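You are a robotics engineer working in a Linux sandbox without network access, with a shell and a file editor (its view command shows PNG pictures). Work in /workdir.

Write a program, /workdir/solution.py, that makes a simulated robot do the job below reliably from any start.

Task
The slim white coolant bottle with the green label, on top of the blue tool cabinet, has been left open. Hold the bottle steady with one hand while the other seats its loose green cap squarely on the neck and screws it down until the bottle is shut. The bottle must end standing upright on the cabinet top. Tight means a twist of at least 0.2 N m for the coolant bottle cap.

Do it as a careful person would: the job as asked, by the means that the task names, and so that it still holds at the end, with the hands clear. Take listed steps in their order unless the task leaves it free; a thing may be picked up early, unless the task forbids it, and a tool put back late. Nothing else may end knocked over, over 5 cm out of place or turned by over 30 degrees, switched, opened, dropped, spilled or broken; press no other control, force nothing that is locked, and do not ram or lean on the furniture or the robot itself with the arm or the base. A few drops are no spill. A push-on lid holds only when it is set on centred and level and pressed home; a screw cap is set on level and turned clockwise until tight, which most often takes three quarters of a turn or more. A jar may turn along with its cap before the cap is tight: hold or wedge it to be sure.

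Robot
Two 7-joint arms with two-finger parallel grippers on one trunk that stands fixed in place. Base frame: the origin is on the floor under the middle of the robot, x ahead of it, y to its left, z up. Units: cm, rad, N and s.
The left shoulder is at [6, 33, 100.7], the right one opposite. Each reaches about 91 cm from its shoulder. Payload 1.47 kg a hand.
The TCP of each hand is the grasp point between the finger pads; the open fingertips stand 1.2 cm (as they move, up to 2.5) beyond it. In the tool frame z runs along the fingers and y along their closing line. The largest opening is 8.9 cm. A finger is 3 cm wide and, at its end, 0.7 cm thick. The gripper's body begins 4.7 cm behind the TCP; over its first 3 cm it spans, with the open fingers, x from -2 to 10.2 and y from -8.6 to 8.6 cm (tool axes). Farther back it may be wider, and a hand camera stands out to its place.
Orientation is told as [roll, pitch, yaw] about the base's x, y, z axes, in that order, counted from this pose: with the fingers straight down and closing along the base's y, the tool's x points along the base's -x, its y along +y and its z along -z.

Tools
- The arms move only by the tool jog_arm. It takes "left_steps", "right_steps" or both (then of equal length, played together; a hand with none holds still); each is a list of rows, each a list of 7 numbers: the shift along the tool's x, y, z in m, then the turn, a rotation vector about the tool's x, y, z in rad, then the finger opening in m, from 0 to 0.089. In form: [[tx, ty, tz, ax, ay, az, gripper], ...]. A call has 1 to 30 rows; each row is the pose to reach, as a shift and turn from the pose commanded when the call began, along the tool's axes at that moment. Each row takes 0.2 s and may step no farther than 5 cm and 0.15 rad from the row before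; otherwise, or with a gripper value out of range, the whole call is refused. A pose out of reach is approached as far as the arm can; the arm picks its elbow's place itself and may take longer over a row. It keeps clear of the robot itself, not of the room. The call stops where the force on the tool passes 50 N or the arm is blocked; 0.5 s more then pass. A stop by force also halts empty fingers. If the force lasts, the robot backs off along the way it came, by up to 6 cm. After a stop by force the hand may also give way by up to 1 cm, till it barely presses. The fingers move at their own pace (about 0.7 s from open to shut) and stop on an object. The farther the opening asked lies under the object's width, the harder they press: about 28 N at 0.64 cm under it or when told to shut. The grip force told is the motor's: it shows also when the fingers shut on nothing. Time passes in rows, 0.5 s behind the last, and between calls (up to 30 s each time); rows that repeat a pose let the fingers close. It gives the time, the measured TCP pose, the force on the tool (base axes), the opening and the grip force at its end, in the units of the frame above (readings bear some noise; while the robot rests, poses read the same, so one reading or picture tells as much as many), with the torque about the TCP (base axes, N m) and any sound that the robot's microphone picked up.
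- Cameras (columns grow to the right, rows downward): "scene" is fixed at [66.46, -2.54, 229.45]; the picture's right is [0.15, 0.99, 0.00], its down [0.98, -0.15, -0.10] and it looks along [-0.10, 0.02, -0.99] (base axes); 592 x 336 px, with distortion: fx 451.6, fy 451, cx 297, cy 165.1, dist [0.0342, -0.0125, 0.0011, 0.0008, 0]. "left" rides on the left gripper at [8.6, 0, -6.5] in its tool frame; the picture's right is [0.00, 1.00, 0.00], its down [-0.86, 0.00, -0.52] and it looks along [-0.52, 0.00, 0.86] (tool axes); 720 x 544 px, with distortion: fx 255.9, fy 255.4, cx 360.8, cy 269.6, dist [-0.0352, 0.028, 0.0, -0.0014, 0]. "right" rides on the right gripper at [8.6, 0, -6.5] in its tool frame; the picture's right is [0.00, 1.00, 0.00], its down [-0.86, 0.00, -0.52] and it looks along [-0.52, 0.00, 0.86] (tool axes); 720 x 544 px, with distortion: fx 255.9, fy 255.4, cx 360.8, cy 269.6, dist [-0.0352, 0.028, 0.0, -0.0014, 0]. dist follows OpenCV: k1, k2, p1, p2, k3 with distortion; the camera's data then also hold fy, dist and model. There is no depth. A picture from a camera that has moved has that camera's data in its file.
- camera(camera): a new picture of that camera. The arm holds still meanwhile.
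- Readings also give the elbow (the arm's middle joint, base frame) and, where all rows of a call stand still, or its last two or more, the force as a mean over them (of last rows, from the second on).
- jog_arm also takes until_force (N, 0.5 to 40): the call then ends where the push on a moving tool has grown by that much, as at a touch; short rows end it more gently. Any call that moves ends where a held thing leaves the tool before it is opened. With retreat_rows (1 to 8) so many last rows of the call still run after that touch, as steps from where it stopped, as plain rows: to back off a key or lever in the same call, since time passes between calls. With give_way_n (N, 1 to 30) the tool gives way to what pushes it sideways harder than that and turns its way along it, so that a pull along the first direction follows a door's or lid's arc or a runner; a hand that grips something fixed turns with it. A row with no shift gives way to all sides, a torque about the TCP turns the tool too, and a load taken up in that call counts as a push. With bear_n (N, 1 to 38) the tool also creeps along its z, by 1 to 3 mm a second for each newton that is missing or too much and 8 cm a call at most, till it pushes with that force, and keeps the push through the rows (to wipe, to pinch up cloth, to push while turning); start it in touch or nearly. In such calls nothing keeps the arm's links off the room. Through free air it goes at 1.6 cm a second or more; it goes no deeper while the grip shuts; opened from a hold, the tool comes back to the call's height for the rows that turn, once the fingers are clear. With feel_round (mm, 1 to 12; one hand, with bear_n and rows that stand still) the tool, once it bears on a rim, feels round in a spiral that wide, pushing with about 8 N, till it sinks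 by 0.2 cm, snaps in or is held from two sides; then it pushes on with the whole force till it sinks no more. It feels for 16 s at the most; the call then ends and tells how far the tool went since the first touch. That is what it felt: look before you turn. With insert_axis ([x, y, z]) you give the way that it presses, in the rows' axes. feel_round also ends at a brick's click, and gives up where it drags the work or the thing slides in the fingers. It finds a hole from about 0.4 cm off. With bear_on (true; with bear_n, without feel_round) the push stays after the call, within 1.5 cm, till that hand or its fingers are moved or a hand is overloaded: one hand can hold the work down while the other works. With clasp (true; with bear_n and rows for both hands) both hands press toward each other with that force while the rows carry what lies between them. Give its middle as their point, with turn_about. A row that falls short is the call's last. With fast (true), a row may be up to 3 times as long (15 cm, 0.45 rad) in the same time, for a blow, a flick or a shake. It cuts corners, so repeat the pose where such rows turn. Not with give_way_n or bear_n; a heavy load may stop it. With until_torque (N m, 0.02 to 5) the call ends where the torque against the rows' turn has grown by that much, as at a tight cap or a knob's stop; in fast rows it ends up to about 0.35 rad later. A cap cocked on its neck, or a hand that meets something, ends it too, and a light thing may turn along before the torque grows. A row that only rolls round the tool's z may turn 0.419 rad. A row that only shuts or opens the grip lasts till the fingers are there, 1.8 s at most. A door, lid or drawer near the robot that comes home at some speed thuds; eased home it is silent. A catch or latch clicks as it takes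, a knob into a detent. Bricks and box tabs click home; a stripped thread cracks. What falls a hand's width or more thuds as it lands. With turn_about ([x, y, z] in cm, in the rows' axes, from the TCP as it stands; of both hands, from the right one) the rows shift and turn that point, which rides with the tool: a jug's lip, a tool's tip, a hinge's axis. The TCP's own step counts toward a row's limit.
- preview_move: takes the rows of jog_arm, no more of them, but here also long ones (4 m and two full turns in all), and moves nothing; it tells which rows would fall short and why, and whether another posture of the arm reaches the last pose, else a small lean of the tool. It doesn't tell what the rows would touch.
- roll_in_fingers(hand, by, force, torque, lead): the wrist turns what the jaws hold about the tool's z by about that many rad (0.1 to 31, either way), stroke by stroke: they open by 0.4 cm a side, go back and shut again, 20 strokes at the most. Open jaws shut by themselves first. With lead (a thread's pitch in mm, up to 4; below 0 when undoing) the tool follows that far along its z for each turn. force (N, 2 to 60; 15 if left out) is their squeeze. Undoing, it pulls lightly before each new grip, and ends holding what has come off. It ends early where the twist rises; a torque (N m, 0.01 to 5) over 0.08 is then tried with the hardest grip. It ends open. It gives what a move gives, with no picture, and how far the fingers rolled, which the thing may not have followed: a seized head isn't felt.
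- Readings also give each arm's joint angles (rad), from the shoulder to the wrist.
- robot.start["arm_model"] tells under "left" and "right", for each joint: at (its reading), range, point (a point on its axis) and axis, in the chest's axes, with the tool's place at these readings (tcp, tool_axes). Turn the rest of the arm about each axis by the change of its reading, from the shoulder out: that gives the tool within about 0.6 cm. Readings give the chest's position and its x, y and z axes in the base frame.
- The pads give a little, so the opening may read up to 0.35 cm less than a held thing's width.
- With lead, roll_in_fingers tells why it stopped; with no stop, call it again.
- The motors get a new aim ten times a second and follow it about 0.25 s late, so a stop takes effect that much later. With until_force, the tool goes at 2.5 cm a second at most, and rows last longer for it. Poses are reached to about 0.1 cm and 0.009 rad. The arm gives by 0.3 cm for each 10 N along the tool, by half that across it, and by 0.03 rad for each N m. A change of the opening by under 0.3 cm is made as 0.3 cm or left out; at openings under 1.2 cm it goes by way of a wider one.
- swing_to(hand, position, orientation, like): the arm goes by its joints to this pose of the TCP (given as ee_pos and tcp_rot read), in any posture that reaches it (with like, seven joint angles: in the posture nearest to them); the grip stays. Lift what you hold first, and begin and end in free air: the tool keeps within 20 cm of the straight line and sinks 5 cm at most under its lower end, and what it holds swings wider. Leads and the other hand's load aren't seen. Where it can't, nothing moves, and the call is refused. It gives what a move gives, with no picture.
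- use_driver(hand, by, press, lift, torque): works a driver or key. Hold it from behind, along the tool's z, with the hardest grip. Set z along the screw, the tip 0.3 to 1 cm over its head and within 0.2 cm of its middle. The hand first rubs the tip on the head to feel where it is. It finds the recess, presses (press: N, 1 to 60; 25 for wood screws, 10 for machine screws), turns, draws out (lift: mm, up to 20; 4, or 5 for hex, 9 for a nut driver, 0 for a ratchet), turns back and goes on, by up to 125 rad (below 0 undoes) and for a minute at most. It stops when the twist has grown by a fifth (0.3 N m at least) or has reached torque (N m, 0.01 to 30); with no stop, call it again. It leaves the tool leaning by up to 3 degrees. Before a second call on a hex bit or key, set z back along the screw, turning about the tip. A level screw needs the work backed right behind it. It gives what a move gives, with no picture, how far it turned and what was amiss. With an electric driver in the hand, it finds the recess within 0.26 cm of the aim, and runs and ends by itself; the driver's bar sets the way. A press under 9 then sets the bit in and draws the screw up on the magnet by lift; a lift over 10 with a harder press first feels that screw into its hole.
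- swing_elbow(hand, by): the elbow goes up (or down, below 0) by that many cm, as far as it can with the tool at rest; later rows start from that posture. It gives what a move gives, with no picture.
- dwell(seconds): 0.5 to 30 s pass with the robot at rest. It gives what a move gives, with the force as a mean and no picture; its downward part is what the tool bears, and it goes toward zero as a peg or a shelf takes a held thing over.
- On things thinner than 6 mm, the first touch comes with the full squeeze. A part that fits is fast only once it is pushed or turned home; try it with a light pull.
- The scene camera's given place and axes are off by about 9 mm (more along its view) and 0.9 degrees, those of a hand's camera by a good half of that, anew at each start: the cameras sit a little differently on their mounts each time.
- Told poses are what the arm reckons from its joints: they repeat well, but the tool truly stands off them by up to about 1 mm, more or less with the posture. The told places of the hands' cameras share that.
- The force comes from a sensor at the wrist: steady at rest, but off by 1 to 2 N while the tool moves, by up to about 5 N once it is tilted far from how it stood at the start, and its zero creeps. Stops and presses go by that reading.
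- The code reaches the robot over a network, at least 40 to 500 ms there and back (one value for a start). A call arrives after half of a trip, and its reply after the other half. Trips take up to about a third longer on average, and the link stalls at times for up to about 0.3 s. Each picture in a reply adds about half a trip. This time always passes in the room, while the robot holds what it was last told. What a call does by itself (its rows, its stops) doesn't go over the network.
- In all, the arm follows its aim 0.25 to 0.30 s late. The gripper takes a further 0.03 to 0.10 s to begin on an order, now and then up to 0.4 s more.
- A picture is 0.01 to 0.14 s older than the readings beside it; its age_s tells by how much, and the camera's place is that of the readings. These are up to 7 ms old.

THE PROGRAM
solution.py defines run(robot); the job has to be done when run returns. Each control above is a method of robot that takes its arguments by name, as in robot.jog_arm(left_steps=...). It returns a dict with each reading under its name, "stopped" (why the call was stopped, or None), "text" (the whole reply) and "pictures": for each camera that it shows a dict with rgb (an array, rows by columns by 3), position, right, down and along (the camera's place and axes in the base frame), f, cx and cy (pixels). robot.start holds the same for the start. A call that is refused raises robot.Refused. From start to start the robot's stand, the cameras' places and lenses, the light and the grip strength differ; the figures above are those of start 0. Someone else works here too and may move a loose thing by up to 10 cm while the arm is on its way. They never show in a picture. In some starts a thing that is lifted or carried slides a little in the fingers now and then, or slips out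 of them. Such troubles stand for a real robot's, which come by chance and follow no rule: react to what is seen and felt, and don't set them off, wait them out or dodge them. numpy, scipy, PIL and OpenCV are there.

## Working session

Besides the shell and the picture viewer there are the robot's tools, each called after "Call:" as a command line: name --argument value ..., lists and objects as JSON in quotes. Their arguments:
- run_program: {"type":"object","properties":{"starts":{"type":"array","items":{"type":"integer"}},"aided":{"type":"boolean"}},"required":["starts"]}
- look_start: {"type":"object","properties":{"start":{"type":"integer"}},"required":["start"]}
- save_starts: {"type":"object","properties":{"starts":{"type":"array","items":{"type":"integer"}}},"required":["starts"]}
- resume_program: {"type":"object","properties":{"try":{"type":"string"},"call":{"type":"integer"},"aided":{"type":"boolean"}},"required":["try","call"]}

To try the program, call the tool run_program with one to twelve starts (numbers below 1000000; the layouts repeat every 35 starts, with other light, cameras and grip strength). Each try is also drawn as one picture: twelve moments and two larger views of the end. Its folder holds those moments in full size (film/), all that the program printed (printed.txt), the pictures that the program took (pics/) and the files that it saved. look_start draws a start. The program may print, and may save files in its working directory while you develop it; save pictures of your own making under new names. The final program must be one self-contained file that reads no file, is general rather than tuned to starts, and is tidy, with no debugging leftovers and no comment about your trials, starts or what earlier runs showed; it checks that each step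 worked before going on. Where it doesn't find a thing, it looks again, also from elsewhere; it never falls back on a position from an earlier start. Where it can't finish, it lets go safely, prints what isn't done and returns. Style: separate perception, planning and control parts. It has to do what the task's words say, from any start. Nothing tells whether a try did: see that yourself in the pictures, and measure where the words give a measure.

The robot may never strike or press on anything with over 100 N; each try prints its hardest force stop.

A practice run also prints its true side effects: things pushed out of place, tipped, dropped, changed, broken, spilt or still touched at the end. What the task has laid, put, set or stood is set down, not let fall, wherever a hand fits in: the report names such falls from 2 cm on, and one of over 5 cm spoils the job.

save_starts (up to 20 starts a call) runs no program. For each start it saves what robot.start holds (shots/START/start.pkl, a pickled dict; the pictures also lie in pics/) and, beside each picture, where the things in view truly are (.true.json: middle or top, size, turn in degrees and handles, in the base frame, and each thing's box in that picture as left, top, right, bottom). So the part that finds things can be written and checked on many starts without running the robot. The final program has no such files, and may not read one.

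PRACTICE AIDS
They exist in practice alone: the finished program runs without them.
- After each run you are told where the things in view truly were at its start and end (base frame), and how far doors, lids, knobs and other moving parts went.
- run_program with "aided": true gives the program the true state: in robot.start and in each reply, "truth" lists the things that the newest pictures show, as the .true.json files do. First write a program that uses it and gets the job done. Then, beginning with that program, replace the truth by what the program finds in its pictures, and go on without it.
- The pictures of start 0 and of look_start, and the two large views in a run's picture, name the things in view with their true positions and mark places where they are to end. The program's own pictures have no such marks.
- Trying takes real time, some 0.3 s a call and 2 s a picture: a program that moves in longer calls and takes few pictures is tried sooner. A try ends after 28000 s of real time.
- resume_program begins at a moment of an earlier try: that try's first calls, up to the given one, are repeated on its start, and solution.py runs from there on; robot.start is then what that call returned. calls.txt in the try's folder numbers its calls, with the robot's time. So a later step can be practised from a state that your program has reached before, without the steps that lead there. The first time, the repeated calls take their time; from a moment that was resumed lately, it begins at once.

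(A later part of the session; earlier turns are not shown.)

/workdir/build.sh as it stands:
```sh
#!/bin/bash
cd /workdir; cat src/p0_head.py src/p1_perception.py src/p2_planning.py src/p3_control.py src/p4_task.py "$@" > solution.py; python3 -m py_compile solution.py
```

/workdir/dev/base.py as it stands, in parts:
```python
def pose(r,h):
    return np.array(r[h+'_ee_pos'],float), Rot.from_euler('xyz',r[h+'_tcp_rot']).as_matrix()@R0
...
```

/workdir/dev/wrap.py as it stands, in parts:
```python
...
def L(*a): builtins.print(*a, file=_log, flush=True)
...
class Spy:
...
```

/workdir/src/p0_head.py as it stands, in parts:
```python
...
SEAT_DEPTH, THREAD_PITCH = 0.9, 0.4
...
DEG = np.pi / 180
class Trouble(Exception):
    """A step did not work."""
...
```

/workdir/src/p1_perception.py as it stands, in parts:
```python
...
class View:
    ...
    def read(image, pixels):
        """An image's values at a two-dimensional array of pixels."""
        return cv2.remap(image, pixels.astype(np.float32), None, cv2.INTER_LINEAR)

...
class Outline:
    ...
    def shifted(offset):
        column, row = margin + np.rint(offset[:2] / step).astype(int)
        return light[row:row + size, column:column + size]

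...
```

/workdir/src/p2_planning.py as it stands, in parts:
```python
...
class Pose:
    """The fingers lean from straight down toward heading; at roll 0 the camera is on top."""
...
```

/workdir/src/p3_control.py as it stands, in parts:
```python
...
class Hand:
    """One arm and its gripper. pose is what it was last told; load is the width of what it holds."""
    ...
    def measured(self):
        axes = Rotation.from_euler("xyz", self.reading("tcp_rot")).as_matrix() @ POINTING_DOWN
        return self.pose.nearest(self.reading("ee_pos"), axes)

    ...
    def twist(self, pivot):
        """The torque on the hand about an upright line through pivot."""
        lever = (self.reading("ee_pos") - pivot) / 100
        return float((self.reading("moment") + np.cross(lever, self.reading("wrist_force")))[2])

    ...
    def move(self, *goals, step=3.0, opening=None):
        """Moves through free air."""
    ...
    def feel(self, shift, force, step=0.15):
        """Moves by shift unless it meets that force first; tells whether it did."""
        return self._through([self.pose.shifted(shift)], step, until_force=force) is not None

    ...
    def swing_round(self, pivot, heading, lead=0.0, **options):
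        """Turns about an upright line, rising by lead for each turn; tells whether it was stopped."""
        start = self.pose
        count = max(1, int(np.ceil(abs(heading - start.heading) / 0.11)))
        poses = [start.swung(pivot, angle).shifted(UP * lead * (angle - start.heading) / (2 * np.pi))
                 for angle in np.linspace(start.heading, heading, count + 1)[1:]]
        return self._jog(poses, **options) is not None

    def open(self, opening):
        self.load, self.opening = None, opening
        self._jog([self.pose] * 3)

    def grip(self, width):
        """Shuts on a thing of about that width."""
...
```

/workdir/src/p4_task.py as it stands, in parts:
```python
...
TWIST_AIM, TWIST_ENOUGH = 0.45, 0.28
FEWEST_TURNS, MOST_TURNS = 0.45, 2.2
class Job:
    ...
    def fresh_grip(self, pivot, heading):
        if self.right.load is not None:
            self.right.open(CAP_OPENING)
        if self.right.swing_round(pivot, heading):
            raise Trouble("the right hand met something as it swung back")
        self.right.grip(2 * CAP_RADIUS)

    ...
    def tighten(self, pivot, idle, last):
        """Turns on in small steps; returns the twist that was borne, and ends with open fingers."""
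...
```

```bash
cd /workdir && cat src/p4_task.py; cat dev/wrap.py; cat dev/sum.py
```

```text
# --------------------------------------------------------------------------------------
# The job
# --------------------------------------------------------------------------------------

ROUNDS, MOST_SETBACKS = 36, 6
STANDOFF = 19.0
TWIST_AIM, TWIST_ENOUGH = 0.45, 0.28
FEWEST_TURNS, MOST_TURNS = 0.45, 2.2


class Job:
    def __init__(self, robot):
        self.robot = robot
        self.right, self.left = Hand(robot, "right"), Hand(robot, "left")
        self.mount = None       # of the right camera, once it is measured
        self.table = None
        self.chart = None
        self.neck = None
        self.cap_place = None   # where to look for the cap first
        self.held = None        # the cap in the right tool's frame
        self.failed_grips = []
        self.on_neck = False    # the right hand is at a cap that touches the neck
        self.shut = False

    @property
    def room(self):
        left = None if self.left.pose is None else hand_balls(self.left.pose, max(self.left.gap, 7))
        return Room(self.table, self.chart, self.neck, left)

    def picture(self, camera):
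        return self.robot.camera(camera=camera)["pictures"][camera]

    def look(self):
        return View(self.picture("right"), np.zeros(6) if self.mount is None else self.mount)

    def travel(self, goal, opening=None, step=3.0):
        self.right.move(*self.room.route(self.right.pose, goal)[0], opening=opening, step=step)

    def go_high(self, pose):
        """Takes the open right hand to a pose above everything, in the arm's working posture."""
        if self.right.pose is not None:
            with suppress(OutOfReach):
                self.travel(pose, FULL_OPENING)
        if self.right.pose is None or self.right.twisted or self.right.pose.distance_to(pose) > 1:
            self.right.swing(pose)

    # ---- Finding things

    def first_sight(self):
        """A rough place for the cap, and with it the height of the cabinet top."""
        def views():
            yield from (View(self.robot.start["pictures"][camera]) for camera in ("scene", "right", "left"))
            yield View(self.picture("scene"))
            for heading in np.array([30, 0, 60]) * DEG:
                self.right.swing(Pose(RIGHT_SHOULDER + 45 * level(heading) + 35 * UP, heading, 50 * DEG))
                yield self.look()

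        for view in views():
            cap = find_flat_cap(view)
            if cap is not None:
                self.cap_place, self.table = cap.centre, cap.bottom
                return
        raise Trouble("the cap is not to be seen")

    def lookouts(self):
        """Poses to look for the cap from, the likeliest first."""
        def over(place, back=10, turn=0):
            return lookout(place, self.table, back, 28, 50 * DEG, turn * DEG)

        yield over(self.cap_place)
        for camera in ("scene", "left"):
            cap = find_lying_cap(View(self.picture(camera)), self.table, 0.3)
            if cap is not None:
                yield over(cap.centre, 2)
        place = self.cap_place if self.neck is None else self.neck
        yield from (over(place, back, turn) for back, turn in ((14, 50), (14, -45), (28, 0), (2, 0)))

    def survey(self):
        """Finds the cap, the bottle and the bare parts of the mat."""
        for pose in self.lookouts():
            self.go_high(pose)
            view = self.look()
            cap = None if self.neck is None else self.cap_on_neck(view)
            if cap is not None:
                return cap
            cap = find_lying_cap(view, self.table)
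            if cap is not None:
                break
        else:
            self.release_bottle()
            raise Trouble("the cap is not to be seen")
        off_centre = apart(cap.centre, self.cap_place) > 7
        self.cap_place = cap.centre
        if off_centre:
            return None
        if self.mount is None:
            self.table = cap.bottom
        self.chart = Chart(view, cap, self.table, hand_balls(self.right.measured, FULL_OPENING))
        if self.left.load is None:
            neck = find_neck(view, self.at_rim_height(cap.centre), 32)
            self.neck = self.watch_neck(cap.centre) if neck is None else neck
        if self.mount is None:
            self.measure_mount(pose, view, cap)
            return None
        return cap if abs(cap.axis[2]) > 0.7 else self.inspect(cap)

    def at_rim_height(self, place):
        return flat(place) + UP * (self.table + BOTTLE_HEIGHT)

    def cap_on_neck(self, view):
        return find_cap_near(view, Cap(self.neck, UP), 2.2)

    def watch_neck(self, near):
        """Takes the right hand to where it sees the neck well, and tells where the neck is."""
        for back, height, turn in ((12, 26, 0), (22, 32, 0), (14, 32, 40), (14, 32, -35)):
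            self.travel(lookout(near, self.table, back, height, WORK_LEAN, turn * DEG), FULL_OPENING)
            neck = self.neck_in(self.look(), self.at_rim_height(near), 28)
            if neck is not None:
                return neck
        raise Trouble("the bottle's neck is not to be seen")

    def neck_in(self, view, near, within):
        """The top of the bottle, open or capped."""
        cap = find_cap_near(view, Cap(near, UP), 2.2)
        return find_neck(view, near, within) if cap is None else self.at_rim_height(cap.centre)

    def measure_mount(self, high_pose, high_view, cap):
        """Looks at the cap from two sides, to learn how the right camera really sits."""
        views = [high_view]
        for turn in (-28 * DEG, 32 * DEG):
            self.travel(close_look(self.room, cap, turn), CAP_OPENING)
            views.append(self.look())
            self.go_high(high_pose)
        caps = [find_cap_near(view, cap, 3.0) for view in views]
        if any(seen is None for seen in caps):
            raise Trouble("the cap is not where it was")
        mount, place, disagreement = fit_mount([(view, seen.centre) for view, seen in zip(views, caps)])
        if disagreement > 0.25:
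            raise Trouble("the views of the cap disagree")
        self.mount, self.table = mount, Cap(place, cap.axis).bottom

    def inspect(self, cap):
        """Which way the closed side faces, for a cap that stands on its edge."""
        pose = face_look(self.room, cap)
        if pose is None:
            return cap
        self.travel(pose, FULL_OPENING)
        seen = find_lying_cap(self.look(), self.table)
        return cap if seen is None else seen

    # ---- The left hand and the bottle

    def hold_bottle(self):
        """Comes in from the side, making sure at each stage that the bottle is still there."""
        self.confirm_neck(self.watch_neck(self.neck), 1.5)
        grip = holding_pose(self.neck)
        if self.left.pose is None:
            self.left.swing(grip.backed(STANDOFF).shifted(5 * UP))
        for distance in (STANDOFF, 12.5, 7.0, 0.0):
            if distance:
                self.left.move(grip.backed(distance), opening=FULL_OPENING)
            elif self.left.feel(grip.point - self.left.pose.point, 4, step=0.5):
                raise Trouble("the left hand met something on its way to the bottle")
            self.confirm_neck(self.neck_in(self.look(), self.neck, 3), 0.6)
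        self.left.grip(2 * BOTTLE_RADIUS)
        self.confirm_neck(self.neck_in(self.look(), self.neck, 3), 1.2)

    def confirm_neck(self, seen, within):
        if seen is None or apart(seen, self.neck) > within:
            self.release_bottle()
            raise Trouble("the bottle is not where it was")
        self.neck = seen

    def move_bottle(self, place):
        """Lifts the bottle just off the mat, stands it at place and grips it afresh."""
        lifted = self.left.pose.shifted(0.7 * UP)
        self.left.move(lifted, step=0.3)
        self.left.move(lifted.shifted(flat(place - self.neck)), step=0.8)
        self.neck = place
        self.left.feel(-1.5 * UP, 3, step=0.1)
        self.left.open(2 * BOTTLE_RADIUS + 0.8)
        self.left.move(self.left.pose.at_height(holding_pose(place).point[2]))
        self.left.grip(2 * BOTTLE_RADIUS)
        self.confirm_neck(self.watch_neck(place), 1.2)

    def release_bottle(self):
        """Opens the left hand and draws it straight back."""
        if self.left.pose is None or self.neck is None:
            return
        grip = holding_pose(self.neck)
        if self.left.load is not None and self.left.pose.point[2] > grip.point[2] + 0.5:
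            self.left.feel(-1.5 * UP, 3, step=0.1)
        if self.left.opening < FULL_OPENING:
            self.left.open(FULL_OPENING)
        short = (grip.point - self.left.pose.point) @ level(self.left.pose.heading)
        if short < STANDOFF - 1:
            with suppress(OutOfReach):
                self.left.move(self.left.pose.backed(min(STANDOFF - short, STANDOFF)), step=1.5)

    # ---- The right hand and the cap

    def first_in_reach(self, plans):
        """The first of these lists of poses, each beginning with a grip, that the arm can follow."""
        previews = 0
        for grip, *rest in plans:
            if previews > 14 or any(grip.distance_to(failed) < 4 for failed in self.failed_grips):
                continue
            way, clearance = self.room.route(self.right.pose, grip.hovering)
            previews += 1
            if clearance > 0 and self.right.reaches([*way, grip, *rest]):
                return [grip, *rest]
        return None

    def take_cap(self, cap, grip):
        """Looks once more from close by, feels for the ground and shuts on the cap."""
        self.failed_grips.append(grip)
        self.travel(grip.hovering, CAP_OPENING)
        view = self.look()
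        seen = find_cap_near(view, cap, 1.5)
        if seen is None:
            raise Trouble("the cap is not where it was")
        if cap.upright and not with_closed_side(view, seen).upright:
            raise Trouble("the cap lies upside down")
        grip = grip_on(seen, grip)
        self.right.move(grip.shifted(grip.rising * 1.0))
        touched = self.right.feel(grip.rising * -2.4, 4)
        error = self.right.pose.tip_height - seen.bottom
        if not touched or abs(error) > 0.9:
            raise Trouble("the fingers did not meet the ground beside the cap")
        self.right.move(self.right.pose.shifted(grip.rising * TIP_GAP))
        self.right.grip(2 * CAP_RADIUS)
        held = self.right.measured.holding(Cap(seen.centre + UP * error, seen.axis))
        self.held = Cap(held.centre * [1, 0, 1], held.axis)
        self.failed_grips.clear()
        if cap.upright and abs(seen.bottom - self.table) < 0.7:
            self.trim_heights(error)

    def trim_heights(self, error):
        """Brings the heights that the camera tells into line with those that the fingers felt."""
        self.mount = self.mount + np.r_[(self.right.pose.axes @ CAMERA_AXES).T @ UP * error, np.zeros(3)]
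        self.table += error
        self.neck = self.neck + UP * error

    def put_cap_down(self, release):
        self.travel(release.hovering, step=2.0)
        self.right.move(release.shifted(UP * 1.2), step=2.0)
        self.cap_place = release.point
        self.right.feel(-2.6 * UP, 3)
        self.right.open(CAP_OPENING + 0.6)
        self.right.move(self.right.pose.hovering, step=1.5)

    def make_ready(self, cap):
        """One step toward an upright cap that lies in the open."""
        room = self.room
        routes = ((grip, release, *room.route(grip.hovering, release.hovering))
                  for grip, release in regrips(room, cap)[:60])
        plan = self.first_in_reach([grip, grip.hovering, *way, release]
                                   for grip, release, way, clearance in routes if clearance > 0.3)
        if plan is not None:
            self.take_cap(cap, plan[0])
            self.right.move(self.right.pose.hovering, step=1.5)
            self.put_cap_down(plan[-1])
        elif self.left.load is not None:
            self.release_bottle()
        else:
            self.failed_grips.clear()
            place = plan_work_place(room, cap, apart(cap.centre, self.neck) + 5)
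            if place is None:
                raise Trouble("there is no way to get at the cap")
            self.hold_bottle()
            self.move_bottle(place)

    def bring_cap_over_neck(self):
        """Stops short of the neck, sees cap and rim in one picture and closes the gap."""
        self.right.move(*way_to_neck(self.right.pose, self.neck)[:2], step=2.5)
        for farther in (0.0, 2.5):
            if farther:
                self.right.move(self.right.pose.backed(farther))
            view, expected = self.look(), self.right.measured.carrying(self.held)
            cap, rim = find_cap_near(view, expected, 0.9), find_neck(view, self.neck, 2)
            if cap is not None and rim is not None:
                break
        else:
            raise Trouble("the cap is not seen in the fingers, or the neck is not seen beyond it")
        self.neck = rim
        self.held = self.right.measured.holding(Cap(view.slid_to(cap.centre, expected.centre[2]), UP))
        goal = self.right.measured.with_cap_at(self.held, rim + UP * OVER_RIM).point
        self.right.move(self.right.pose.shifted(goal - self.right.measured.point), step=1.5)
        self.right.settle_at(goal)

    def cap_depth(self):
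        return self.neck[2] - self.right.measured.carrying(self.held).bottom

    def seat_cap(self):
        """Lowers the cap into its seat, feeling for it if the cap lands on the rim."""
        self.on_neck = True
        if not self.right.feel(-UP * (OVER_RIM + SEAT_DEPTH + 1.0), 4, step=0.1):
            raise Trouble("the cap did not meet the neck")
        if self.cap_depth() < 0.65 * SEAT_DEPTH:
            self.right.feel_round(5)
        if self.cap_depth() < 0.55 * SEAT_DEPTH:
            raise Trouble("the cap did not go down on the neck")

    def grip_cap_on_neck(self, cap):
        """Takes hold of a cap that sits on the neck."""
        grip = grip_on(cap, screwing_pose(self.neck, -HALF_STROKE))
        self.travel(grip.shifted(UP * 3).backed(3), CAP_OPENING)
        cap = self.cap_on_neck(self.look())
        if cap is None:
            raise Trouble("the cap is not where it was")
        grip = grip_on(cap, grip)
        self.right.move(grip.shifted(2 * UP), grip, step=1.0)
        self.on_neck = True
        self.right.grip(2 * CAP_RADIUS)
        self.held = self.right.measured.holding(cap)

    def fresh_grip(self, pivot, heading):
        if self.right.load is not None:
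            self.right.open(CAP_OPENING)
        if self.right.swing_round(pivot, heading):
            raise Trouble("the right hand met something as it swung back")
        self.right.grip(2 * CAP_RADIUS)

    def screw_down(self):
        """Turns the cap clockwise, stroke by stroke, until it is tight."""
        pivot = self.right.pose.carrying(self.held).centre
        first, last = outward(pivot) + HALF_STROKE, outward(pivot) - HALF_STROKE
        turns, stiff_strokes = 0.0, 0
        while turns < MOST_TURNS:
            start, idle = self.right.pose.heading, self.right.twist(pivot)
            stopped = self.right.swing_round(pivot, last, THREAD_PITCH, until_torque=0.25)
            if stopped or self.right.twist(pivot) - idle > 0.25:
                twist = self.tighten(pivot, idle, last - 6 * DEG)
                stiff_strokes += twist > TWIST_ENOUGH
                if twist > 0.85 * TWIST_AIM or stiff_strokes > 1:
                    return turns + (start - self.right.pose.heading) / (2 * np.pi), twist
            turns += (start - self.right.pose.heading) / (2 * np.pi)
            self.fresh_grip(pivot, first)
        raise Trouble("the cap turns without getting tight")

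    def tighten(self, pivot, idle, last):
        """Turns on in small steps; returns the twist that was borne, and ends with open fingers."""
        while self.right.twist(pivot) - idle < TWIST_AIM and self.right.pose.heading > last:
            if self.right.swing_round(pivot, self.right.pose.heading - 2 * DEG, THREAD_PITCH):
                break
        loaded = self.right.twist(pivot)
        self.right.open(CAP_OPENING)
        return loaded - self.right.twist(pivot)

    def take_cap_off(self):
        """Lifts the cap off the neck, undoing it for as long as the thread holds it."""
        pivot = self.right.pose.carrying(self.held).centre
        for _ in range(int(MOST_TURNS * np.pi / HALF_STROKE)):
            before = self.right.pose
            if self.right.load is not None:
                if not self.right.feel(UP * (SEAT_DEPTH + OVER_RIM + 0.4), 4):
                    self.on_neck = False
                    self.right.move(self.right.pose.backed(7), step=1.5)
                    return
                self.right.move(before)
            if self.right.load is None or before.heading > outward(pivot):
                self.fresh_grip(pivot, outward(pivot) - HALF_STROKE)
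            self.right.swing_round(pivot, outward(pivot) + HALF_STROKE, THREAD_PITCH)
        raise Trouble("the cap does not come off")

    def free_right_hand(self):
        """Puts down what the right hand holds and raises it."""
        if self.right.pose is None:
            return
        if self.right.load is not None and self.on_neck:
            self.take_cap_off()
        if self.right.load is not None:
            spot = open_spot(self.room, self.cap_place)
            self.put_cap_down(landing(self.right.pose, self.held, spot))
        elif self.on_neck or self.right.pose.point[2] < self.table + HOVER:
            self.right.open(CAP_OPENING + 0.6)
            self.right.move(self.right.pose.shifted(UP * 3).backed(2 * self.on_neck), step=1.5)
        self.on_neck = False

    # ---- The whole

    def advance(self):
        """Looks how things stand and goes on from there."""
        self.free_right_hand()
        if self.left.load is None:
            self.release_bottle()
        if self.table is None:
            self.first_sight()
        cap = self.survey()
        if cap is None:
            return
        if cap.bottom > self.table + BOTTLE_HEIGHT / 2:
            if self.left.load is None:
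                self.hold_bottle()
            self.grip_cap_on_neck(cap)
            return
        grip = self.prepare(cap) if cap.upright else None
        if grip is None:
            self.make_ready(cap)
        else:
            self.shut_bottle(cap, grip)

    def prepare(self, cap):
        """Has the left hand hold the bottle within the right hand's reach; returns a grip on the cap."""
        if self.left.load is None:
            place = plan_work_place(self.room, cap, 0.0)
            if place is None or not carrying_grips(
                    replace(self.room, neck=place, left_hand=hand_balls(holding_pose(place), 7)), cap):
                return None
            shift = place - self.neck
            self.hold_bottle()
            if np.linalg.norm(shift) > 0:
                self.move_bottle(self.neck + shift)
        plan = self.first_in_reach([grip, *way_to_neck(grip, self.neck)] for grip in carrying_grips(self.room, cap))
        return None if plan is None else plan[0]

    def shut_bottle(self, cap, grip):
        self.take_cap(cap, grip)
        self.bring_cap_over_neck()
        self.seat_cap()
        turns, twist = self.screw_down()
        if turns < FEWEST_TURNS:
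            self.right.grip(2 * CAP_RADIUS)
            raise Trouble("the cap jammed before it was screwed down")
        self.free_right_hand()
        self.check_result()
        self.shut = True
        print(f"The bottle is shut: {turns:.2f} turns, twist {twist:.2f} N m.")

    def check_result(self):
        """With both hands off it, the bottle has to stand where it was, with its cap on and level."""
        self.travel(lookout(self.neck, self.table, 12, 26, WORK_LEAN), FULL_OPENING)
        self.release_bottle()
        from_above = self.cap_on_neck(self.look())
        from_side = find_cap_near(View(self.picture("left")), Cap(self.neck, UP), 4.0, tilt_freedom=0.3)
        if from_above is None and from_side is None:
            raise Trouble("the capped bottle is not seen standing in its place")
        if from_side is not None and from_side.axis[2] < np.cos(6 * DEG):
            raise Trouble("the cap sits askew")

    def let_go(self):
        """Leaves things as they are, with both hands empty and clear."""
        if self.right.pose is None:
            return
        if self.on_neck:
            self.right.load = None
        with suppress(Trouble, self.robot.Refused):
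            self.free_right_hand()
        with suppress(Trouble, self.robot.Refused):
            self.go_high(lookout(self.right.pose.point, self.table or self.right.pose.point[2] - 28, 12, 28, WORK_LEAN))
        with suppress(Trouble, self.robot.Refused):
            self.release_bottle()


def run(robot):
    job = Job(robot)
    troubles = Counter()
    for _ in range(ROUNDS):
        try:
            job.advance()
        except (Trouble, robot.Refused) as trouble:
            print(f"Setback: {trouble}.")
            troubles[str(trouble)] += 1
            if troubles[str(trouble)] >= MOST_SETBACKS:
                break
        if job.shut:
            return
    job.let_go()
    print("Not done: the cap is not screwed down on the bottle.")


# ---------------- dev logging
import builtins, functools, time as _time
_log = open('log.txt', 'w')
def L(*a): builtins.print(*a, file=_log, flush=True)
def print(*a): builtins.print(*a); L('PRINT', *a)
np.set_printoptions(precision=2, suppress=True, linewidth=250)
class Spy:
    def __init__(s, robot):
        s._r = robot; s.start = robot.start; s.Refused = robot.Refused; s.n = 0; s.clock = 0; s.truth = {}; s.hook = None
    def __getattr__(s, name):
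        f = getattr(s._r, name)
        def call(**k):
            if s.hook and name == 'jog_arm': k = s.hook(s, k) or k
            r = f(**k); s.n += 1; s.clock = r.get('clock', s.clock)
            if name == 'preview_move':
                L(f'   #{s.n} preview', r['text'][:230])
            elif name == 'camera':
                T = {t['name'][8:]: t for t in r.get('truth', []) if t['name'].startswith('coolant')}
                s.truth.update(T)
                L(f"   #{s.n} pic {k['camera']}", *[(n, t['centre'], t['yaw'], t['tilt']) for n, t in T.items()])
            else:
                h = k.get('hand') or ('left' if 'left_steps' in k else 'right')
                L(f"   #{s.n} [{s.clock:.0f}] {h[0]} n={len(k.get(h+'_steps',[]))}", {a: b for a, b in k.items() if a.startswith(('until', 'feel'))} or '', r[h+'_ee_pos'], 'F', r[h+'_wrist_force'], 'M', r[h+'_moment'], 'gap', r[h+'_finger_gap'], 'q', np.round(r[h+'_joint angles'], 1).tolist(), (r['stopped'] or '')[:90], r.get('heard') or '', r.get('the right tool went since the first touch') or '')
            return r
        return call
def _fmt(x):
    if isinstance(x, Pose): return f"P({x.point} h{x.heading/DEG:.0f} l{x.lean/DEG:.0f} r{x.roll/DEG:.0f})"
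    if isinstance(x, Cap): return f"C({x.centre} {x.axis})"
    if isinstance(x, (tuple, list)): return '(' + ' '.join(map(_fmt, x)) + ')'
    if isinstance(x, (float, np.floating)): return f"{x:.2f}"
    if isinstance(x, (View, Room, Job)) or hasattr(x, '__next__'): return ''
    return str(x)
def _trace(f, name):
    @functools.wraps(f)
    def g(*a, **k):
        t = _time.process_time()
        if name[0] == '>': L(name, *map(_fmt, a))
        r = f(*a, **k)
        if r is not None or (name[0] != '>' and name != 'find_cap_near'): L('  =', name.lstrip('>'), _fmt(r), f'{_time.process_time()-t:.1f}s')
        return r
    return g
for _n in ['find_flat_cap', 'find_lying_cap', 'find_cap_near', 'find_neck', 'fit_mount', 'plan_work_place', 'open_spot', 'face_evenness']:
    globals()[_n] = _trace(globals()[_n], _n)
for _n in ['survey', 'hold_bottle', 'move_bottle', 'take_cap', 'put_cap_down', 'make_ready', 'bring_cap_over_neck', 'seat_cap', 'cap_depth', 'screw_down', 'tighten', 'take_cap_off', 'check_result', 'grip_cap_on_neck', 'inspect', 'first_in_reach', 'trim_heights']:
    setattr(Job, _n, _trace(getattr(Job, _n), '>' + _n))
_run = run
def run(robot):
    spy = Spy(robot)
    if 'SETUP' in globals(): SETUP(spy)
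    try:
        _run(spy)
    except Exception:
        import traceback; L(traceback.format_exc()); raise
    if 'AFTER' in globals(): AFTER(spy)
import sys,glob,re
for d in sorted(glob.glob(f'/workdir/runs/{sys.argv[1]}_start*'),key=lambda x:int(x.split('start')[-1])):
    L=open(d+'/log.txt').read().split('\n');out=[];last=''
    for l in L:
        if l.startswith('   #') and '[' in l and ' pic ' not in l:last=l
        if 'feel_round' in l: out.append('FEEL('+l.split('] ')[-1][:45].strip()+')')
        if '= cap_depth' in l: out.append('d'+l.split()[2])
        if '= fit_mount' in l: out.append('m'+l.split()[-2].rstrip(')'))
        if l.startswith('>trim'): out.append('t'+l.split()[-1])
        if l.startswith('>move_bottle'): out.append('MOVE')
        if l.startswith('>make_ready'): out.append('READY'+l.split('] [')[-1].replace('])','').replace('  ',' ').join('[]'))
        if l.startswith('>take_cap_off'): out.append('OFF')
        if l.startswith('PRINT'): out.append('<'+l[6:].replace('Setback: ','').replace('The bottle is shut: ','')[:60]+'>')
        if 'Traceback' in l: out.append('CRASH')
    side=[l for l in L if '= find_cap_near' in l]
    o=[];[o.append(x) for x in out if not o or o[-1]!=x]
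    print(d.split('/')[-1],re.findall(r'\[(\d+)\]',last)[:1],' '.join(o),side[-1].split('] [')[-1][:18] if side else '')
```

```bash
cd /workdir && python3 dev/sum.py 018; grep -n -A22 '>tighten' runs/018_start1/log.txt | cut -c1-220; grep -B4 -A10 '>tighten' runs/018_start0/log.txt | cut -c1-220; grep -B3 '>tighten' runs/018_start1/log.txt | cut -c1-220
```

```text
018_start0 ['131'] m0.01 t0.04 <what the right hand held slipped out.> t-0.02 d0.03 FEEL(stopped in row 3 (right hand): it sank and be) d0.97 <0.75 turns, twist 0.39 N m.> 0.01 0.01 1.  ]) 0
018_start1 ['119'] m0.04 MOVE t-0.71 d0.98 <0.78 turns, twist 0.81 N m.> -0.   -0.01  1.  ]
018_start2 ['109'] m0.03 t-0.07 d-0.01 FEEL(stopped in row 3 (right hand): it sank and be) d0.94 <0.75 turns, twist 0.44 N m.> -0.03  0.01  1.  ]
018_start6 ['115'] m0.08 t0.20 d1.01 <0.75 turns, twist 0.39 N m.> -0.02  0.01  1.  ]
018_start8 ['131'] m0.02 t0.71 <what the right hand held slipped out.> t-0.02 d0.91 <0.77 turns, twist 0.65 N m.> -0.05  0.03  1.  ]
018_start9 ['115'] m0.04 t0.16 d0.87 <0.78 turns, twist 0.54 N m.> -0.02  0.02  1.  ]
103:>tighten  [ 76.05   9.69 115.62] -0.01 0.06
104-   #64 [97] r n=1  [75.2, 9.55, 117.41] F [2.1, -0.8, 0.0] M [0.06, -0.09, 0.27] gap 3.71 q [1.0, 0.8, -0.7, 1.0, -0.0, 0.5, 0.6]   
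105-   #65 [98] r n=1  [75.17, 9.61, 117.4] F [2.7, -0.9, 0.0] M [0.01, -0.14, 0.28] gap 3.71 q [1.0, 0.8, -0.7, 1.0, -0.0, 0.6, 0.6]   
106-   #66 [98] r n=1  [75.22, 9.66, 117.4] F [2.0, -1.7, -0.5] M [0.0, -0.2, 0.34] gap 3.71 q [1.0, 0.8, -0.7, 0.9, -0.0, 0.6, 0.7]   
107-   #67 [99] r n=1  [75.2, 9.7, 117.4] F [2.0, -1.5, -0.4] M [0.02, -0.09, 0.32] gap 3.71 q [1.0, 0.8, -0.8, 0.9, -0.1, 0.7, 0.7]   
108-   #68 [100] r n=3  [75.15, 9.68, 117.39] F [0.0, 0.1, -0.4] M [0.0, -0.05, -0.02] gap 5.25 q [1.0, 0.8, -0.8, 0.9, -0.1, 0.7, 0.7]   
109-  = tighten 0.35 0.0s
110-   #69 [103] r n=9  [75.61, 8.99, 117.4] F [-0.1, 0.0, 0.1] M [0.0, -0.01, -0.01] gap 5.25 q [0.3, 0.7, 0.3, 1.0, 0.4, 0.6, -0.7]   
111-   #70 [104] r n=3  [75.6, 8.98, 117.43] F [0.6, 0.1, 2.4] M [-0.01, 0.0, -0.03] gap 3.71 q [0.3, 0.7, 0.3, 1.0, 0.4, 0.6, -0.7]   
112-   #71 [105] r n=7 {'until_torque': 0.25} [75.57, 9.09, 117.43] F [0.9, 1.1, 0.5] M [0.09, -0.08, -0.29] gap 3.71 q [0.4, 0.7, 0.2, 1.0, 0.5, 0.5, -0.7] stopped in row 2 (right hand): the torque grew by the amount as
113:>tighten  [ 76.05   9.69 115.62] -0.03 0.06
114-   #72 [106] r n=1  [75.57, 9.01, 117.45] F [-0.1, 0.2, 1.2] M [-0.03, -0.05, 0.2] gap 3.71 q [0.4, 0.7, 0.2, 1.0, 0.5, 0.5, -0.7]   
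115-   #73 [107] r n=1  [75.55, 9.03, 117.45] F [0.3, -0.1, 0.2] M [-0.02, -0.01, 0.37] gap 3.71 q [0.4, 0.6, 0.2, 1.0, 0.5, 0.5, -0.7]   
116-   #74 [108] r n=1  [75.46, 9.08, 117.44] F [0.8, 0.0, 0.1] M [0.01, 0.0, 0.77] gap 3.71 q [0.4, 0.6, 0.2, 1.1, 0.4, 0.5, -0.6]   
117-   #75 [109] r n=3  [75.56, 9.07, 117.45] F [-0.2, 0.1, -0.1] M [0.0, -0.02, -0.03] gap 5.25 q [0.4, 0.6, 0.1, 1.1, 0.4, 0.5, -0.6]   
118-  = tighten 0.81 0.0s
119-  = screw_down (0.78 0.81) 0.2s
120-   #76 [110] r n=3  [75.56, 9.07, 117.45] F [-0.1, 0.0, -0.2] M [0.03, -0.02, -0.01] gap 5.82 q [0.4, 0.6, 0.1, 1.1, 0.4, 0.5, -0.6]   
121-   #77 [112] r n=3  [74.16, 7.58, 120.47] F [0.0, 0.0, 0.0] M [0.01, 0.0, -0.02] gap 5.82 q [0.4, 0.6, 0.1, 1.1, 0.4, 0.5, -0.6]   
122->check_result 
123-   #78 [113] r n=4  [65.84, 3.3, 121.99] F [-0.2, 0.3, -0.2] M [-0.01, -0.03, -0.04] gap 8.9 q [0.6, 0.2, -0.1, 1.7, 0.1, 0.3, -0.1]   
124-   #79 [115] l n=15 {'until_force': 3} [75.73, 10.23, 105.14] F [0.2, 0.1, 0.4] M [0.06, -0.02, -0.06] gap 6.91 q [2.4, -1.4, -1.6, 1.9, 0.2, -0.5, -1.5] stopped in row 4 (left hand): the force on the tool changed by
125-   #80 [116] l n=3  [75.73, 10.23, 105.13] F [0.0, 0.2, -0.1] M [0.08, -0.03, -0.07] gap 8.9 q [2.4, -1.4, -1.6, 1.9, 0.2, -0.5, -1.5]   
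126-   #81 [119] l n=13  [60.66, 21.45, 105.14] F [-0.1, 0.4, -0.1] M [0.09, -0.04, -0.09] gap 8.9 q [1.8, -1.4, -1.4, 2.6, 0.2, -0.6, -1.5]   
127-   #82 pic right ('bottle', [76.2, 9.7, 105.9], 128.0, 0) ('bottle cap', [76.2, 9.7, 115.3], -137.0, 0)
128-  = find_cap_near C([ 75.78   9.59 115.42] [0. 0. 1.]) 0.0s
129-   #83 pic left ('bottle', [76.2, 9.7, 105.9], 128.0, 0) ('bottle cap', [76.2, 9.7, 115.3], -137.0, 0)
130-  = find_cap_near C([ 77.17   8.33 115.74] [-0.   -0.01  1.  ]) 0.0s
131-PRINT The bottle is shut: 0.78 turns, twist 0.81 N m.
   #66 [110] r n=3  [70.1, 3.85, 117.36] F [0.4, 0.7, 0.4] M [-0.08, 0.03, -0.07] gap 5.24 q [1.5, 0.8, -1.4, 1.5, 0.7, 0.4, 0.1]   
   #67 [112] r n=7  [70.33, 3.35, 117.34] F [1.2, 0.2, 1.3] M [-0.2, 0.18, 0.1] gap 5.24 q [0.9, 0.4, -0.6, 1.4, 1.1, 0.6, -1.1]   
   #68 [114] r n=3  [70.35, 3.3, 117.33] F [1.3, 0.1, 1.2] M [-0.19, 0.16, 0.07] gap 3.76 q [0.9, 0.4, -0.6, 1.4, 1.1, 0.6, -1.1]   
   #69 [116] r n=7 {'until_torque': 0.25} [70.1, 3.92, 117.29] F [0.6, 0.5, 0.6] M [-0.05, 0.07, -0.02] gap 3.76 q [1.5, 0.8, -1.3, 1.5, 0.6, 0.4, 0.1] stopped in row 7 (right hand): the torque grew by the amount asked; 
>tighten  [ 70.93   3.96 115.66] 0.08 0.03
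   #70 [117] r n=1  [70.09, 3.93, 117.28] F [0.3, 0.3, 0.9] M [-0.11, 0.1, 0.26] gap 3.76 q [1.5, 0.8, -1.3, 1.5, 0.6, 0.4, 0.2]   
   #71 [118] r n=1  [70.09, 3.95, 117.28] F [0.0, 0.0, 0.6] M [-0.09, 0.1, 0.28] gap 3.76 q [1.5, 0.8, -1.4, 1.5, 0.6, 0.5, 0.2]   
   #72 [119] r n=1  [70.07, 3.99, 117.28] F [0.1, -0.2, 0.6] M [-0.06, 0.08, 0.3] gap 3.76 q [1.5, 0.8, -1.4, 1.4, 0.6, 0.5, 0.3]   
   #73 [120] r n=1  [70.08, 4.04, 117.28] F [0.0, -0.4, 0.3] M [-0.07, 0.05, 0.31] gap 3.76 q [1.5, 0.9, -1.4, 1.4, 0.6, 0.5, 0.3]   
   #74 [122] r n=3  [70.07, 4.04, 117.29] F [0.4, 0.8, 0.2] M [-0.06, 0.01, -0.07] gap 5.24 q [1.5, 0.9, -1.4, 1.4, 0.6, 0.5, 0.3]   
  = tighten 0.39 0.0s
  = screw_down (0.75 0.39) 0.1s
   #75 [123] r n=3  [70.06, 3.95, 117.29] F [0.5, 0.7, 0.1] M [-0.07, 0.01, -0.08] gap 5.85 q [1.5, 0.9, -1.4, 1.4, 0.6, 0.5, 0.3]   
   #76 [125] r n=3  [68.13, 3.9, 120.29] F [0.2, 0.6, 0.2] M [-0.05, -0.01, -0.06] gap 5.85 q [1.6, 0.8, -1.5, 1.4, 0.5, 0.6, 0.3]   
>check_result 
   #61 [92] r n=7  [75.52, 9.01, 117.45] F [0.1, -0.3, -0.1] M [0.04, 0.0, 0.02] gap 5.25 q [0.3, 0.7, 0.3, 1.0, 0.5, 0.6, -0.8]   
   #62 [94] r n=3  [75.57, 8.99, 117.43] F [1.0, -0.8, 0.4] M [0.01, 0.0, -0.02] gap 3.71 q [0.3, 0.7, 0.3, 1.0, 0.5, 0.6, -0.8]   
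   #63 [96] r n=7 {'until_torque': 0.25} [75.24, 9.53, 117.41] F [0.9, -1.1, -0.1] M [0.17, -0.1, 0.25] gap 3.71 q [1.0, 0.7, -0.7, 1.0, -0.0, 0.5, 0.5]   
>tighten  [ 76.05   9.69 115.62] -0.01 0.06
--
   #69 [103] r n=9  [75.61, 8.99, 117.4] F [-0.1, 0.0, 0.1] M [0.0, -0.01, -0.01] gap 5.25 q [0.3, 0.7, 0.3, 1.0, 0.4, 0.6, -0.7]   
   #70 [104] r n=3  [75.6, 8.98, 117.43] F [0.6, 0.1, 2.4] M [-0.01, 0.0, -0.03] gap 3.71 q [0.3, 0.7, 0.3, 1.0, 0.4, 0.6, -0.7]   
   #71 [105] r n=7 {'until_torque': 0.25} [75.57, 9.09, 117.43] F [0.9, 1.1, 0.5] M [0.09, -0.08, -0.29] gap 3.71 q [0.4, 0.7, 0.2, 1.0, 0.5, 0.5, -0.7] stopped in row 2 (right hand): the torque grew by the amount asked;
>tighten  [ 76.05   9.69 115.62] -0.03 0.06
```

```bash
cd /workdir && cat runs/018_start1/calls.txt | sed -n 55,76p | cut -c1-200; cat dev/x1.py; cat dev/base.py | head -60; grep 'pic' runs/018_start1/log.txt | cut -c1-150 | head -30
```

```text
55 81.9 s jog_arm
56 83.3 s jog_arm
57 85.4 s jog_arm
58 87.0 s jog_arm
59 89.0 s jog_arm
60 90.4 s jog_arm
61 92.5 s jog_arm
62 93.9 s jog_arm
63 95.9 s jog_arm
64 96.7 s jog_arm
65 97.5 s jog_arm
66 98.3 s jog_arm
67 99.1 s jog_arm
68 100.5 s jog_arm
69 103.0 s jog_arm
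70 104.4 s jog_arm
71 105.3 s jog_arm
72 106.1 s jog_arm
73 106.8 s jog_arm
74 107.6 s jog_arm
75 109.0 s jog_arm
76 110.4 s jog_arm
def rows_for(h,poses):
    return [[*(h.pose.axes.T@(p.point-h.pose.point)/100).tolist(),*Rotation.from_matrix(h.pose.axes.T@p.axes).as_rotvec().tolist(),0.05] for p in poses]
def run(robot):
    spy=Spy(robot);h=Hand(spy,'right')
    neck=np.array([70.9,4.1,115.8]);cap=Cap(np.array([60.1,-6.4,96.8]),UP)
    top=lookout(neck,96,12,26,WORK_LEAN)
    for turn in (0,22,45,-25):
        h.swing(top);h.opening=5.2
        g=grip_on(cap,Pose(cap.centre,outward(cap.centre)+turn*DEG,WORK_LEAN)).shifted(UP*1)
        over=screwing_pose(neck,HALF_STROKE).shifted(UP*2)
        path=[g.shifted(6*UP),g,g.at_height(over.point[2]),over.backed(5.5),over,screwing_pose(neck,-HALF_STROKE).shifted(UP*2)]
        r=robot.preview_move(right_steps=rows_for(h,path));L('turn',turn,{k:v for k,v in r.items() if k!='arm_model'})
        try:
            for p in path:h.move(p)
        except Trouble as e:L(e)
        h.move(h.pose.backed(10).shifted(3*UP))
def pose(r,h):
    return np.array(r[h+'_ee_pos'],float), Rot.from_euler('xyz',r[h+'_tcp_rot']).as_matrix()@R0
def rpy(R): return Rot.from_matrix(R@R0.T).as_euler('xyz').tolist()
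class Ctl:
    def __init__(s,robot):
        s.robot=robot;s.r=robot.start;s.g={'left':.089,'right':.089}
        s.cmd={h:pose(s.r,h) for h in s.g}
    def show(s,tag,hs=('left','right')):
        r=s.r
        print(f"[{r['clock']:.1f}] {tag} stop={(r['stopped'] or '')[:70]}",[ (k,v) for k,v in r.items() if k not in('text','pictures','truth','stopped','clock','arm_model') and not k.startswith(('left','right','chest','stopped'))] or '')
        for h in hs: print('   ',h,r[h+'_ee_pos'],r[h+'_tcp_rot'],'F',r[h+'_wrist_force'],'M',r[h+'_moment'],'gap',r[h+'_finger_gap'],r[h+'_gripper_force'],'q',np.round(r[h+'_joint angles'],2).tolist())
    def go(s,h,p=None,R=None,g=None,step=3.,astep=.12,hold=0,tag='',**kw):
        p0,Ra=s.cmd[h]
        p=p0 if p is None else np.array(p,float);R=Ra if R is None else R
        if g is not None:s.g[h]=g
        t=Ra.T@(p-p0);a=Rot.from_matrix(Ra.T@R).as_rotvec()
        n=max(1,int(np.ceil(max(np.linalg.norm(t)/step,np.linalg.norm(a)/astep))))
        if n+hold>30:
            s.go(h,(p+p0)/2,Ra@rot(a/2),g,step,astep,tag=tag,**kw)
            return s.go(h,p,R,g,step,astep,hold,tag=tag,**kw)
        rows=[[*(t*min(k,n)/n/100),*(a*min(k,n)/n),s.g[h]] for k in range(1,n+1+hold)]
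        s.r=s.robot.jog_arm(**{h+'_steps':[[float(x) for x in w] for w in rows]},**kw)
        s.cmd[h]=pose(s.r,h) if s.r['stopped'] else (p,R)
        s.show(tag,(h,));return s.r
    def swing(s,h,p,R,like=None):
        kw={} if like is None else {'like':[float(x) for x in like]}
        s.r=s.robot.swing_to(hand=h,position=[float(x) for x in p],orientation=rpy(R),**kw)
        s.cmd[h]=pose(s.r,h);s.show('swing',(h,));return s.r
    def pic(s,c):
        s.r=s.robot.camera(camera=c);return s.r['pictures'][c]
def truth(r):
    return {t['name']:np.array(t['centre']) for t in r.get('truth',[])}

def tr(r,names=('coolant bottle','coolant bottle cap')):
    print('    T',[(t['name'][8:],t['centre'],t['yaw'],t['tilt']) for t in r.get('truth',[]) if t['name'] in names])
import builtins
_log=open('log.txt','w')
def print(*a,**k): builtins.print(*a,file=_log,flush=True)
   #2 pic right ('bottle', [78.0, 11.2, 105.9], 135.0, 0) ('bottle cap', [67.2, 0.7, 96.8], 135.0, 0)
   #4 pic right ('bottle', [78.0, 11.2, 105.9], 135.0, 0) ('bottle cap', [67.2, 0.7, 96.8], 135.0, 0)
   #7 pic right ('bottle', [78.0, 11.2, 105.9], 135.0, 0) ('bottle cap', [67.2, 0.7, 96.8], 135.0, 0)
   #10 pic right ('bottle', [78.0, 11.2, 105.9], 135.0, 0) ('bottle cap', [67.2, 0.7, 96.8], 135.0, 0)
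   #12 pic right ('bottle', [78.0, 11.2, 105.9], 135.0, 0) ('bottle cap', [67.2, 0.7, 96.8], 135.0, 0)
   #15 pic right ('bottle', [78.0, 11.2, 105.9], 135.0, 0) ('bottle cap', [67.2, 0.7, 96.8], 135.0, 0)
   #17 pic right ('bottle', [78.0, 11.2, 105.9], 135.0, 0) ('bottle cap', [67.2, 0.7, 96.8], 135.0, 0)
   #19 pic right ('bottle', [78.0, 11.2, 105.9], 135.0, 0) ('bottle cap', [67.2, 0.7, 96.8], 135.0, 0)
   #21 pic right ('bottle', [78.0, 11.2, 105.9], 135.0, 0) ('bottle cap', [67.2, 0.7, 96.8], 135.0, 0)
   #23 pic right ('bottle', [77.8, 10.8, 105.9], 133.0, 0) ('bottle cap', [67.2, 0.7, 96.8], 135.0, 0)
   #31 pic right ('bottle', [76.2, 9.8, 105.9], 130.0, 0) ('bottle cap', [67.2, 0.7, 96.8], 135.0, 0)
   #34 pic right ('bottle', [76.2, 9.7, 105.9], 130.0, 0) ('bottle cap', [67.2, 0.7, 96.8], 135.0, 0)
   #40 pic right ('bottle', [76.2, 9.7, 105.9], 130.0, 0) ('bottle cap', [72.8, 5.3, 117.3], 135.0, 1)
   #82 pic right ('bottle', [76.2, 9.7, 105.9], 128.0, 0) ('bottle cap', [76.2, 9.7, 115.3], -137.0, 0)
   #83 pic left ('bottle', [76.2, 9.7, 105.9], 128.0, 0) ('bottle cap', [76.2, 9.7, 115.3], -137.0, 0)
```

```bash
cd /workdir && cat > dev/x2.py <<'EOF'
def run(robot):
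    spy=Spy(robot);h=Hand(spy,'right')
    h.pose=Pose(np.zeros(3),0.6,1.0);h.pose=h.measured;h.opening=0.0
    pivot=np.array([76.05,9.69,115.6])
    for k in range(30):
        h.swing_round(pivot,h.pose.heading-(3 if k<9 else 1)*DEG*(1),THREAD_PITCH)
        L('head %.1f meas %.1f twist %.2f'%(h.pose.heading/DEG,h.measured.heading/DEG,h.twist(pivot)))
        if k>=8 and k%2==0: spy.camera(camera='right')
        if h.twist(pivot)>0.9: break
    h.open(5.2)
EOF
./build.sh dev/wrap.py dev/x2.py
```

```text
(no output)
```

Call:
resume_program --try "018_start1" --call 62 --aided true

```text
start 1: the program ran to its end; ended at 123 s after 42 calls; force stops 0; side effects: coolant is still touched; picture: runs/019_start1/film.png
truly, at the start (base frame, cm): coolant bottle middle [78.0, 11.2, 105.9], turned 135.0 degrees
truly, at the end (base frame, cm): coolant bottle middle [76.2, 9.7, 105.9], turned 129.0 degrees; coolant bottle cap middle [76.2, 9.7, 115.4], turned -130.0 degrees; measuring jug middle [87.0, 14.8, 103.2], turned -125.0 degrees; top tool cabinet drawer middle [85.0, 14.0, 86.3], slid to 0.0 (shut 0.0, open 37.5); folded cleaning cloth middle [83.8, -10.3, 97.0], turned 135.0 degrees; second tool cabinet drawer middle [85.0, 14.0, 75.5], slid to 0.0 (shut 0.0, open 37.5); mixing paddle middle [95.8, -15.2, 96.6], turned -135.0 degrees; deionised water jug middle [109.6, 14.8, 109.4], turned -155.0 degrees; third tool cabinet drawer middle [85.0, 14.0, 64.7], slid to 0.0 (shut 0.0, open 37.5)
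truly, parts that move: top tool cabinet drawer slides from 0 (shut) to 375 (open) mm: 0 at the start, 0 to 0 on the way, 0 at the end; second tool cabinet drawer slides from 0 (shut) to 375 (open) mm: 0 at the start, 0 to 0 on the way, 0 at the end; third tool cabinet drawer slides from 0 (shut) to 375 (open) mm: 0 at the start, 0 to 0 on the way, 0 at the end
```

```bash
cd /workdir && grep -v ' r n=' runs/019_start1/log.txt | cut -c1-150
```

```text
head 50.2 meas 50.7 twist 0.02
head 47.2 meas 47.7 twist -0.01
head 44.2 meas 44.5 twist 0.03
head 41.2 meas 41.9 twist 0.03
head 38.2 meas 38.3 twist 0.04
head 35.2 meas 35.7 twist -0.01
head 32.2 meas 32.6 twist 0.02
head 29.2 meas 29.6 twist 0.01
head 26.2 meas 26.8 twist -0.01
   #10 pic right ('bottle', [76.2, 9.7, 105.9], 129.0, 0) ('bottle cap', [76.1, 9.7, 115.4], -110.0, 0)
head 25.2 meas 25.9 twist 0.04
head 24.2 meas 24.8 twist 0.06
   #13 pic right ('bottle', [76.1, 9.7, 105.9], 129.0, 0) ('bottle cap', [76.1, 9.7, 115.4], -112.0, 0)
head 23.2 meas 23.9 twist 0.07
head 22.2 meas 22.4 twist 0.10
   #16 pic right ('bottle', [76.2, 9.7, 105.9], 128.0, 0) ('bottle cap', [76.1, 9.7, 115.4], -115.0, 0)
head 21.2 meas 21.7 twist 0.10
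head 20.2 meas 20.7 twist 0.12
   #19 pic right ('bottle', [76.1, 9.7, 105.9], 128.0, 0) ('bottle cap', [76.1, 9.7, 115.4], -116.0, 0)
head 19.2 meas 20.0 twist 0.13
head 18.2 meas 19.1 twist 0.17
   #22 pic right ('bottle', [76.2, 9.7, 105.9], 128.0, 0) ('bottle cap', [76.1, 9.7, 115.4], -118.0, 0)
head 17.2 meas 17.9 twist 0.17
head 16.2 meas 17.2 twist 0.20
   #25 pic right ('bottle', [76.1, 9.7, 105.9], 128.0, 0) ('bottle cap', [76.1, 9.7, 115.4], -120.0, 0)
head 15.2 meas 16.0 twist 0.21
head 14.2 meas 14.9 twist 0.22
   #28 pic right ('bottle', [76.1, 9.7, 105.9], 128.0, 0) ('bottle cap', [76.1, 9.7, 115.4], -122.0, 0)
head 13.2 meas 13.9 twist 0.23
head 12.2 meas 13.0 twist 0.25
   #31 pic right ('bottle', [76.2, 9.7, 105.9], 128.0, 0) ('bottle cap', [76.2, 9.7, 115.4], -124.0, 0)
head 11.2 meas 12.0 twist 0.26
head 10.2 meas 10.9 twist 0.24
   #34 pic right ('bottle', [76.2, 9.7, 105.9], 128.0, 0) ('bottle cap', [76.2, 9.7, 115.4], -126.0, 0)
head 9.2 meas 10.0 twist 0.29
head 8.2 meas 9.2 twist 0.30
   #37 pic right ('bottle', [76.2, 9.7, 105.9], 128.0, 0) ('bottle cap', [76.2, 9.6, 115.4], -128.0, 0)
head 7.2 meas 8.3 twist 0.30
head 6.2 meas 7.4 twist 0.35
   #40 pic right ('bottle', [76.2, 9.7, 105.9], 128.0, 0) ('bottle cap', [76.2, 9.6, 115.4], -130.0, 0)
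head 5.2 meas 6.4 twist 0.33
```

```bash
cd /workdir && python3 - <<'EOF'
import re
p='src/p4_task.py';s=open(p).read()
s=s.replace("TWIST_AIM, TWIST_ENOUGH = 0.45, 0.28","TWIST_STIFF, TWIST_ENOUGH, TWIST_AIM = 0.2, 0.29, 0.37")
old=s[s.index("        turns, stiff_strokes = 0.0, 0"):s.index("    def tighten(")]
new='''        turns, twist = 0.0, 0.0
        while turns < MOST_TURNS:
            start, idle = self.right.pose.heading, self.right.twist(pivot)
            if (twist > TWIST_STIFF or self.right.swing_round(pivot, last, THREAD_PITCH, until_torque=TWIST_STIFF)
                    or self.right.twist(pivot) - idle > TWIST_STIFF):
                twist = self.tighten(pivot, idle, last - 6 * DEG)
            turns += (start - self.right.pose.heading) / (2 * np.pi)
            if twist > TWIST_ENOUGH:
                return turns, twist
            self.fresh_grip(pivot, first)
        raise Trouble("the cap turns without getting tight")

'''
s=s.replace(old,new)
s=s.replace('''        self.right.move(grip.shifted(grip.rising * 1.0))
        touched = self.right.feel(grip.rising * -2.4, 4)
        error = self.right.pose.tip_height - seen.bottom
        if not touched or abs(error) > 0.9:''','''        self.right.move(grip.shifted(grip.rising * 1.4))
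        touched = self.right.feel(grip.rising * -3.3, 4)
        error = self.right.pose.tip_height - seen.bottom
        if not touched or abs(error) > 1.3:''')
open(p,'w').write(s)
EOF
./build.sh dev/wrap.py
```

```text
(no output)
```

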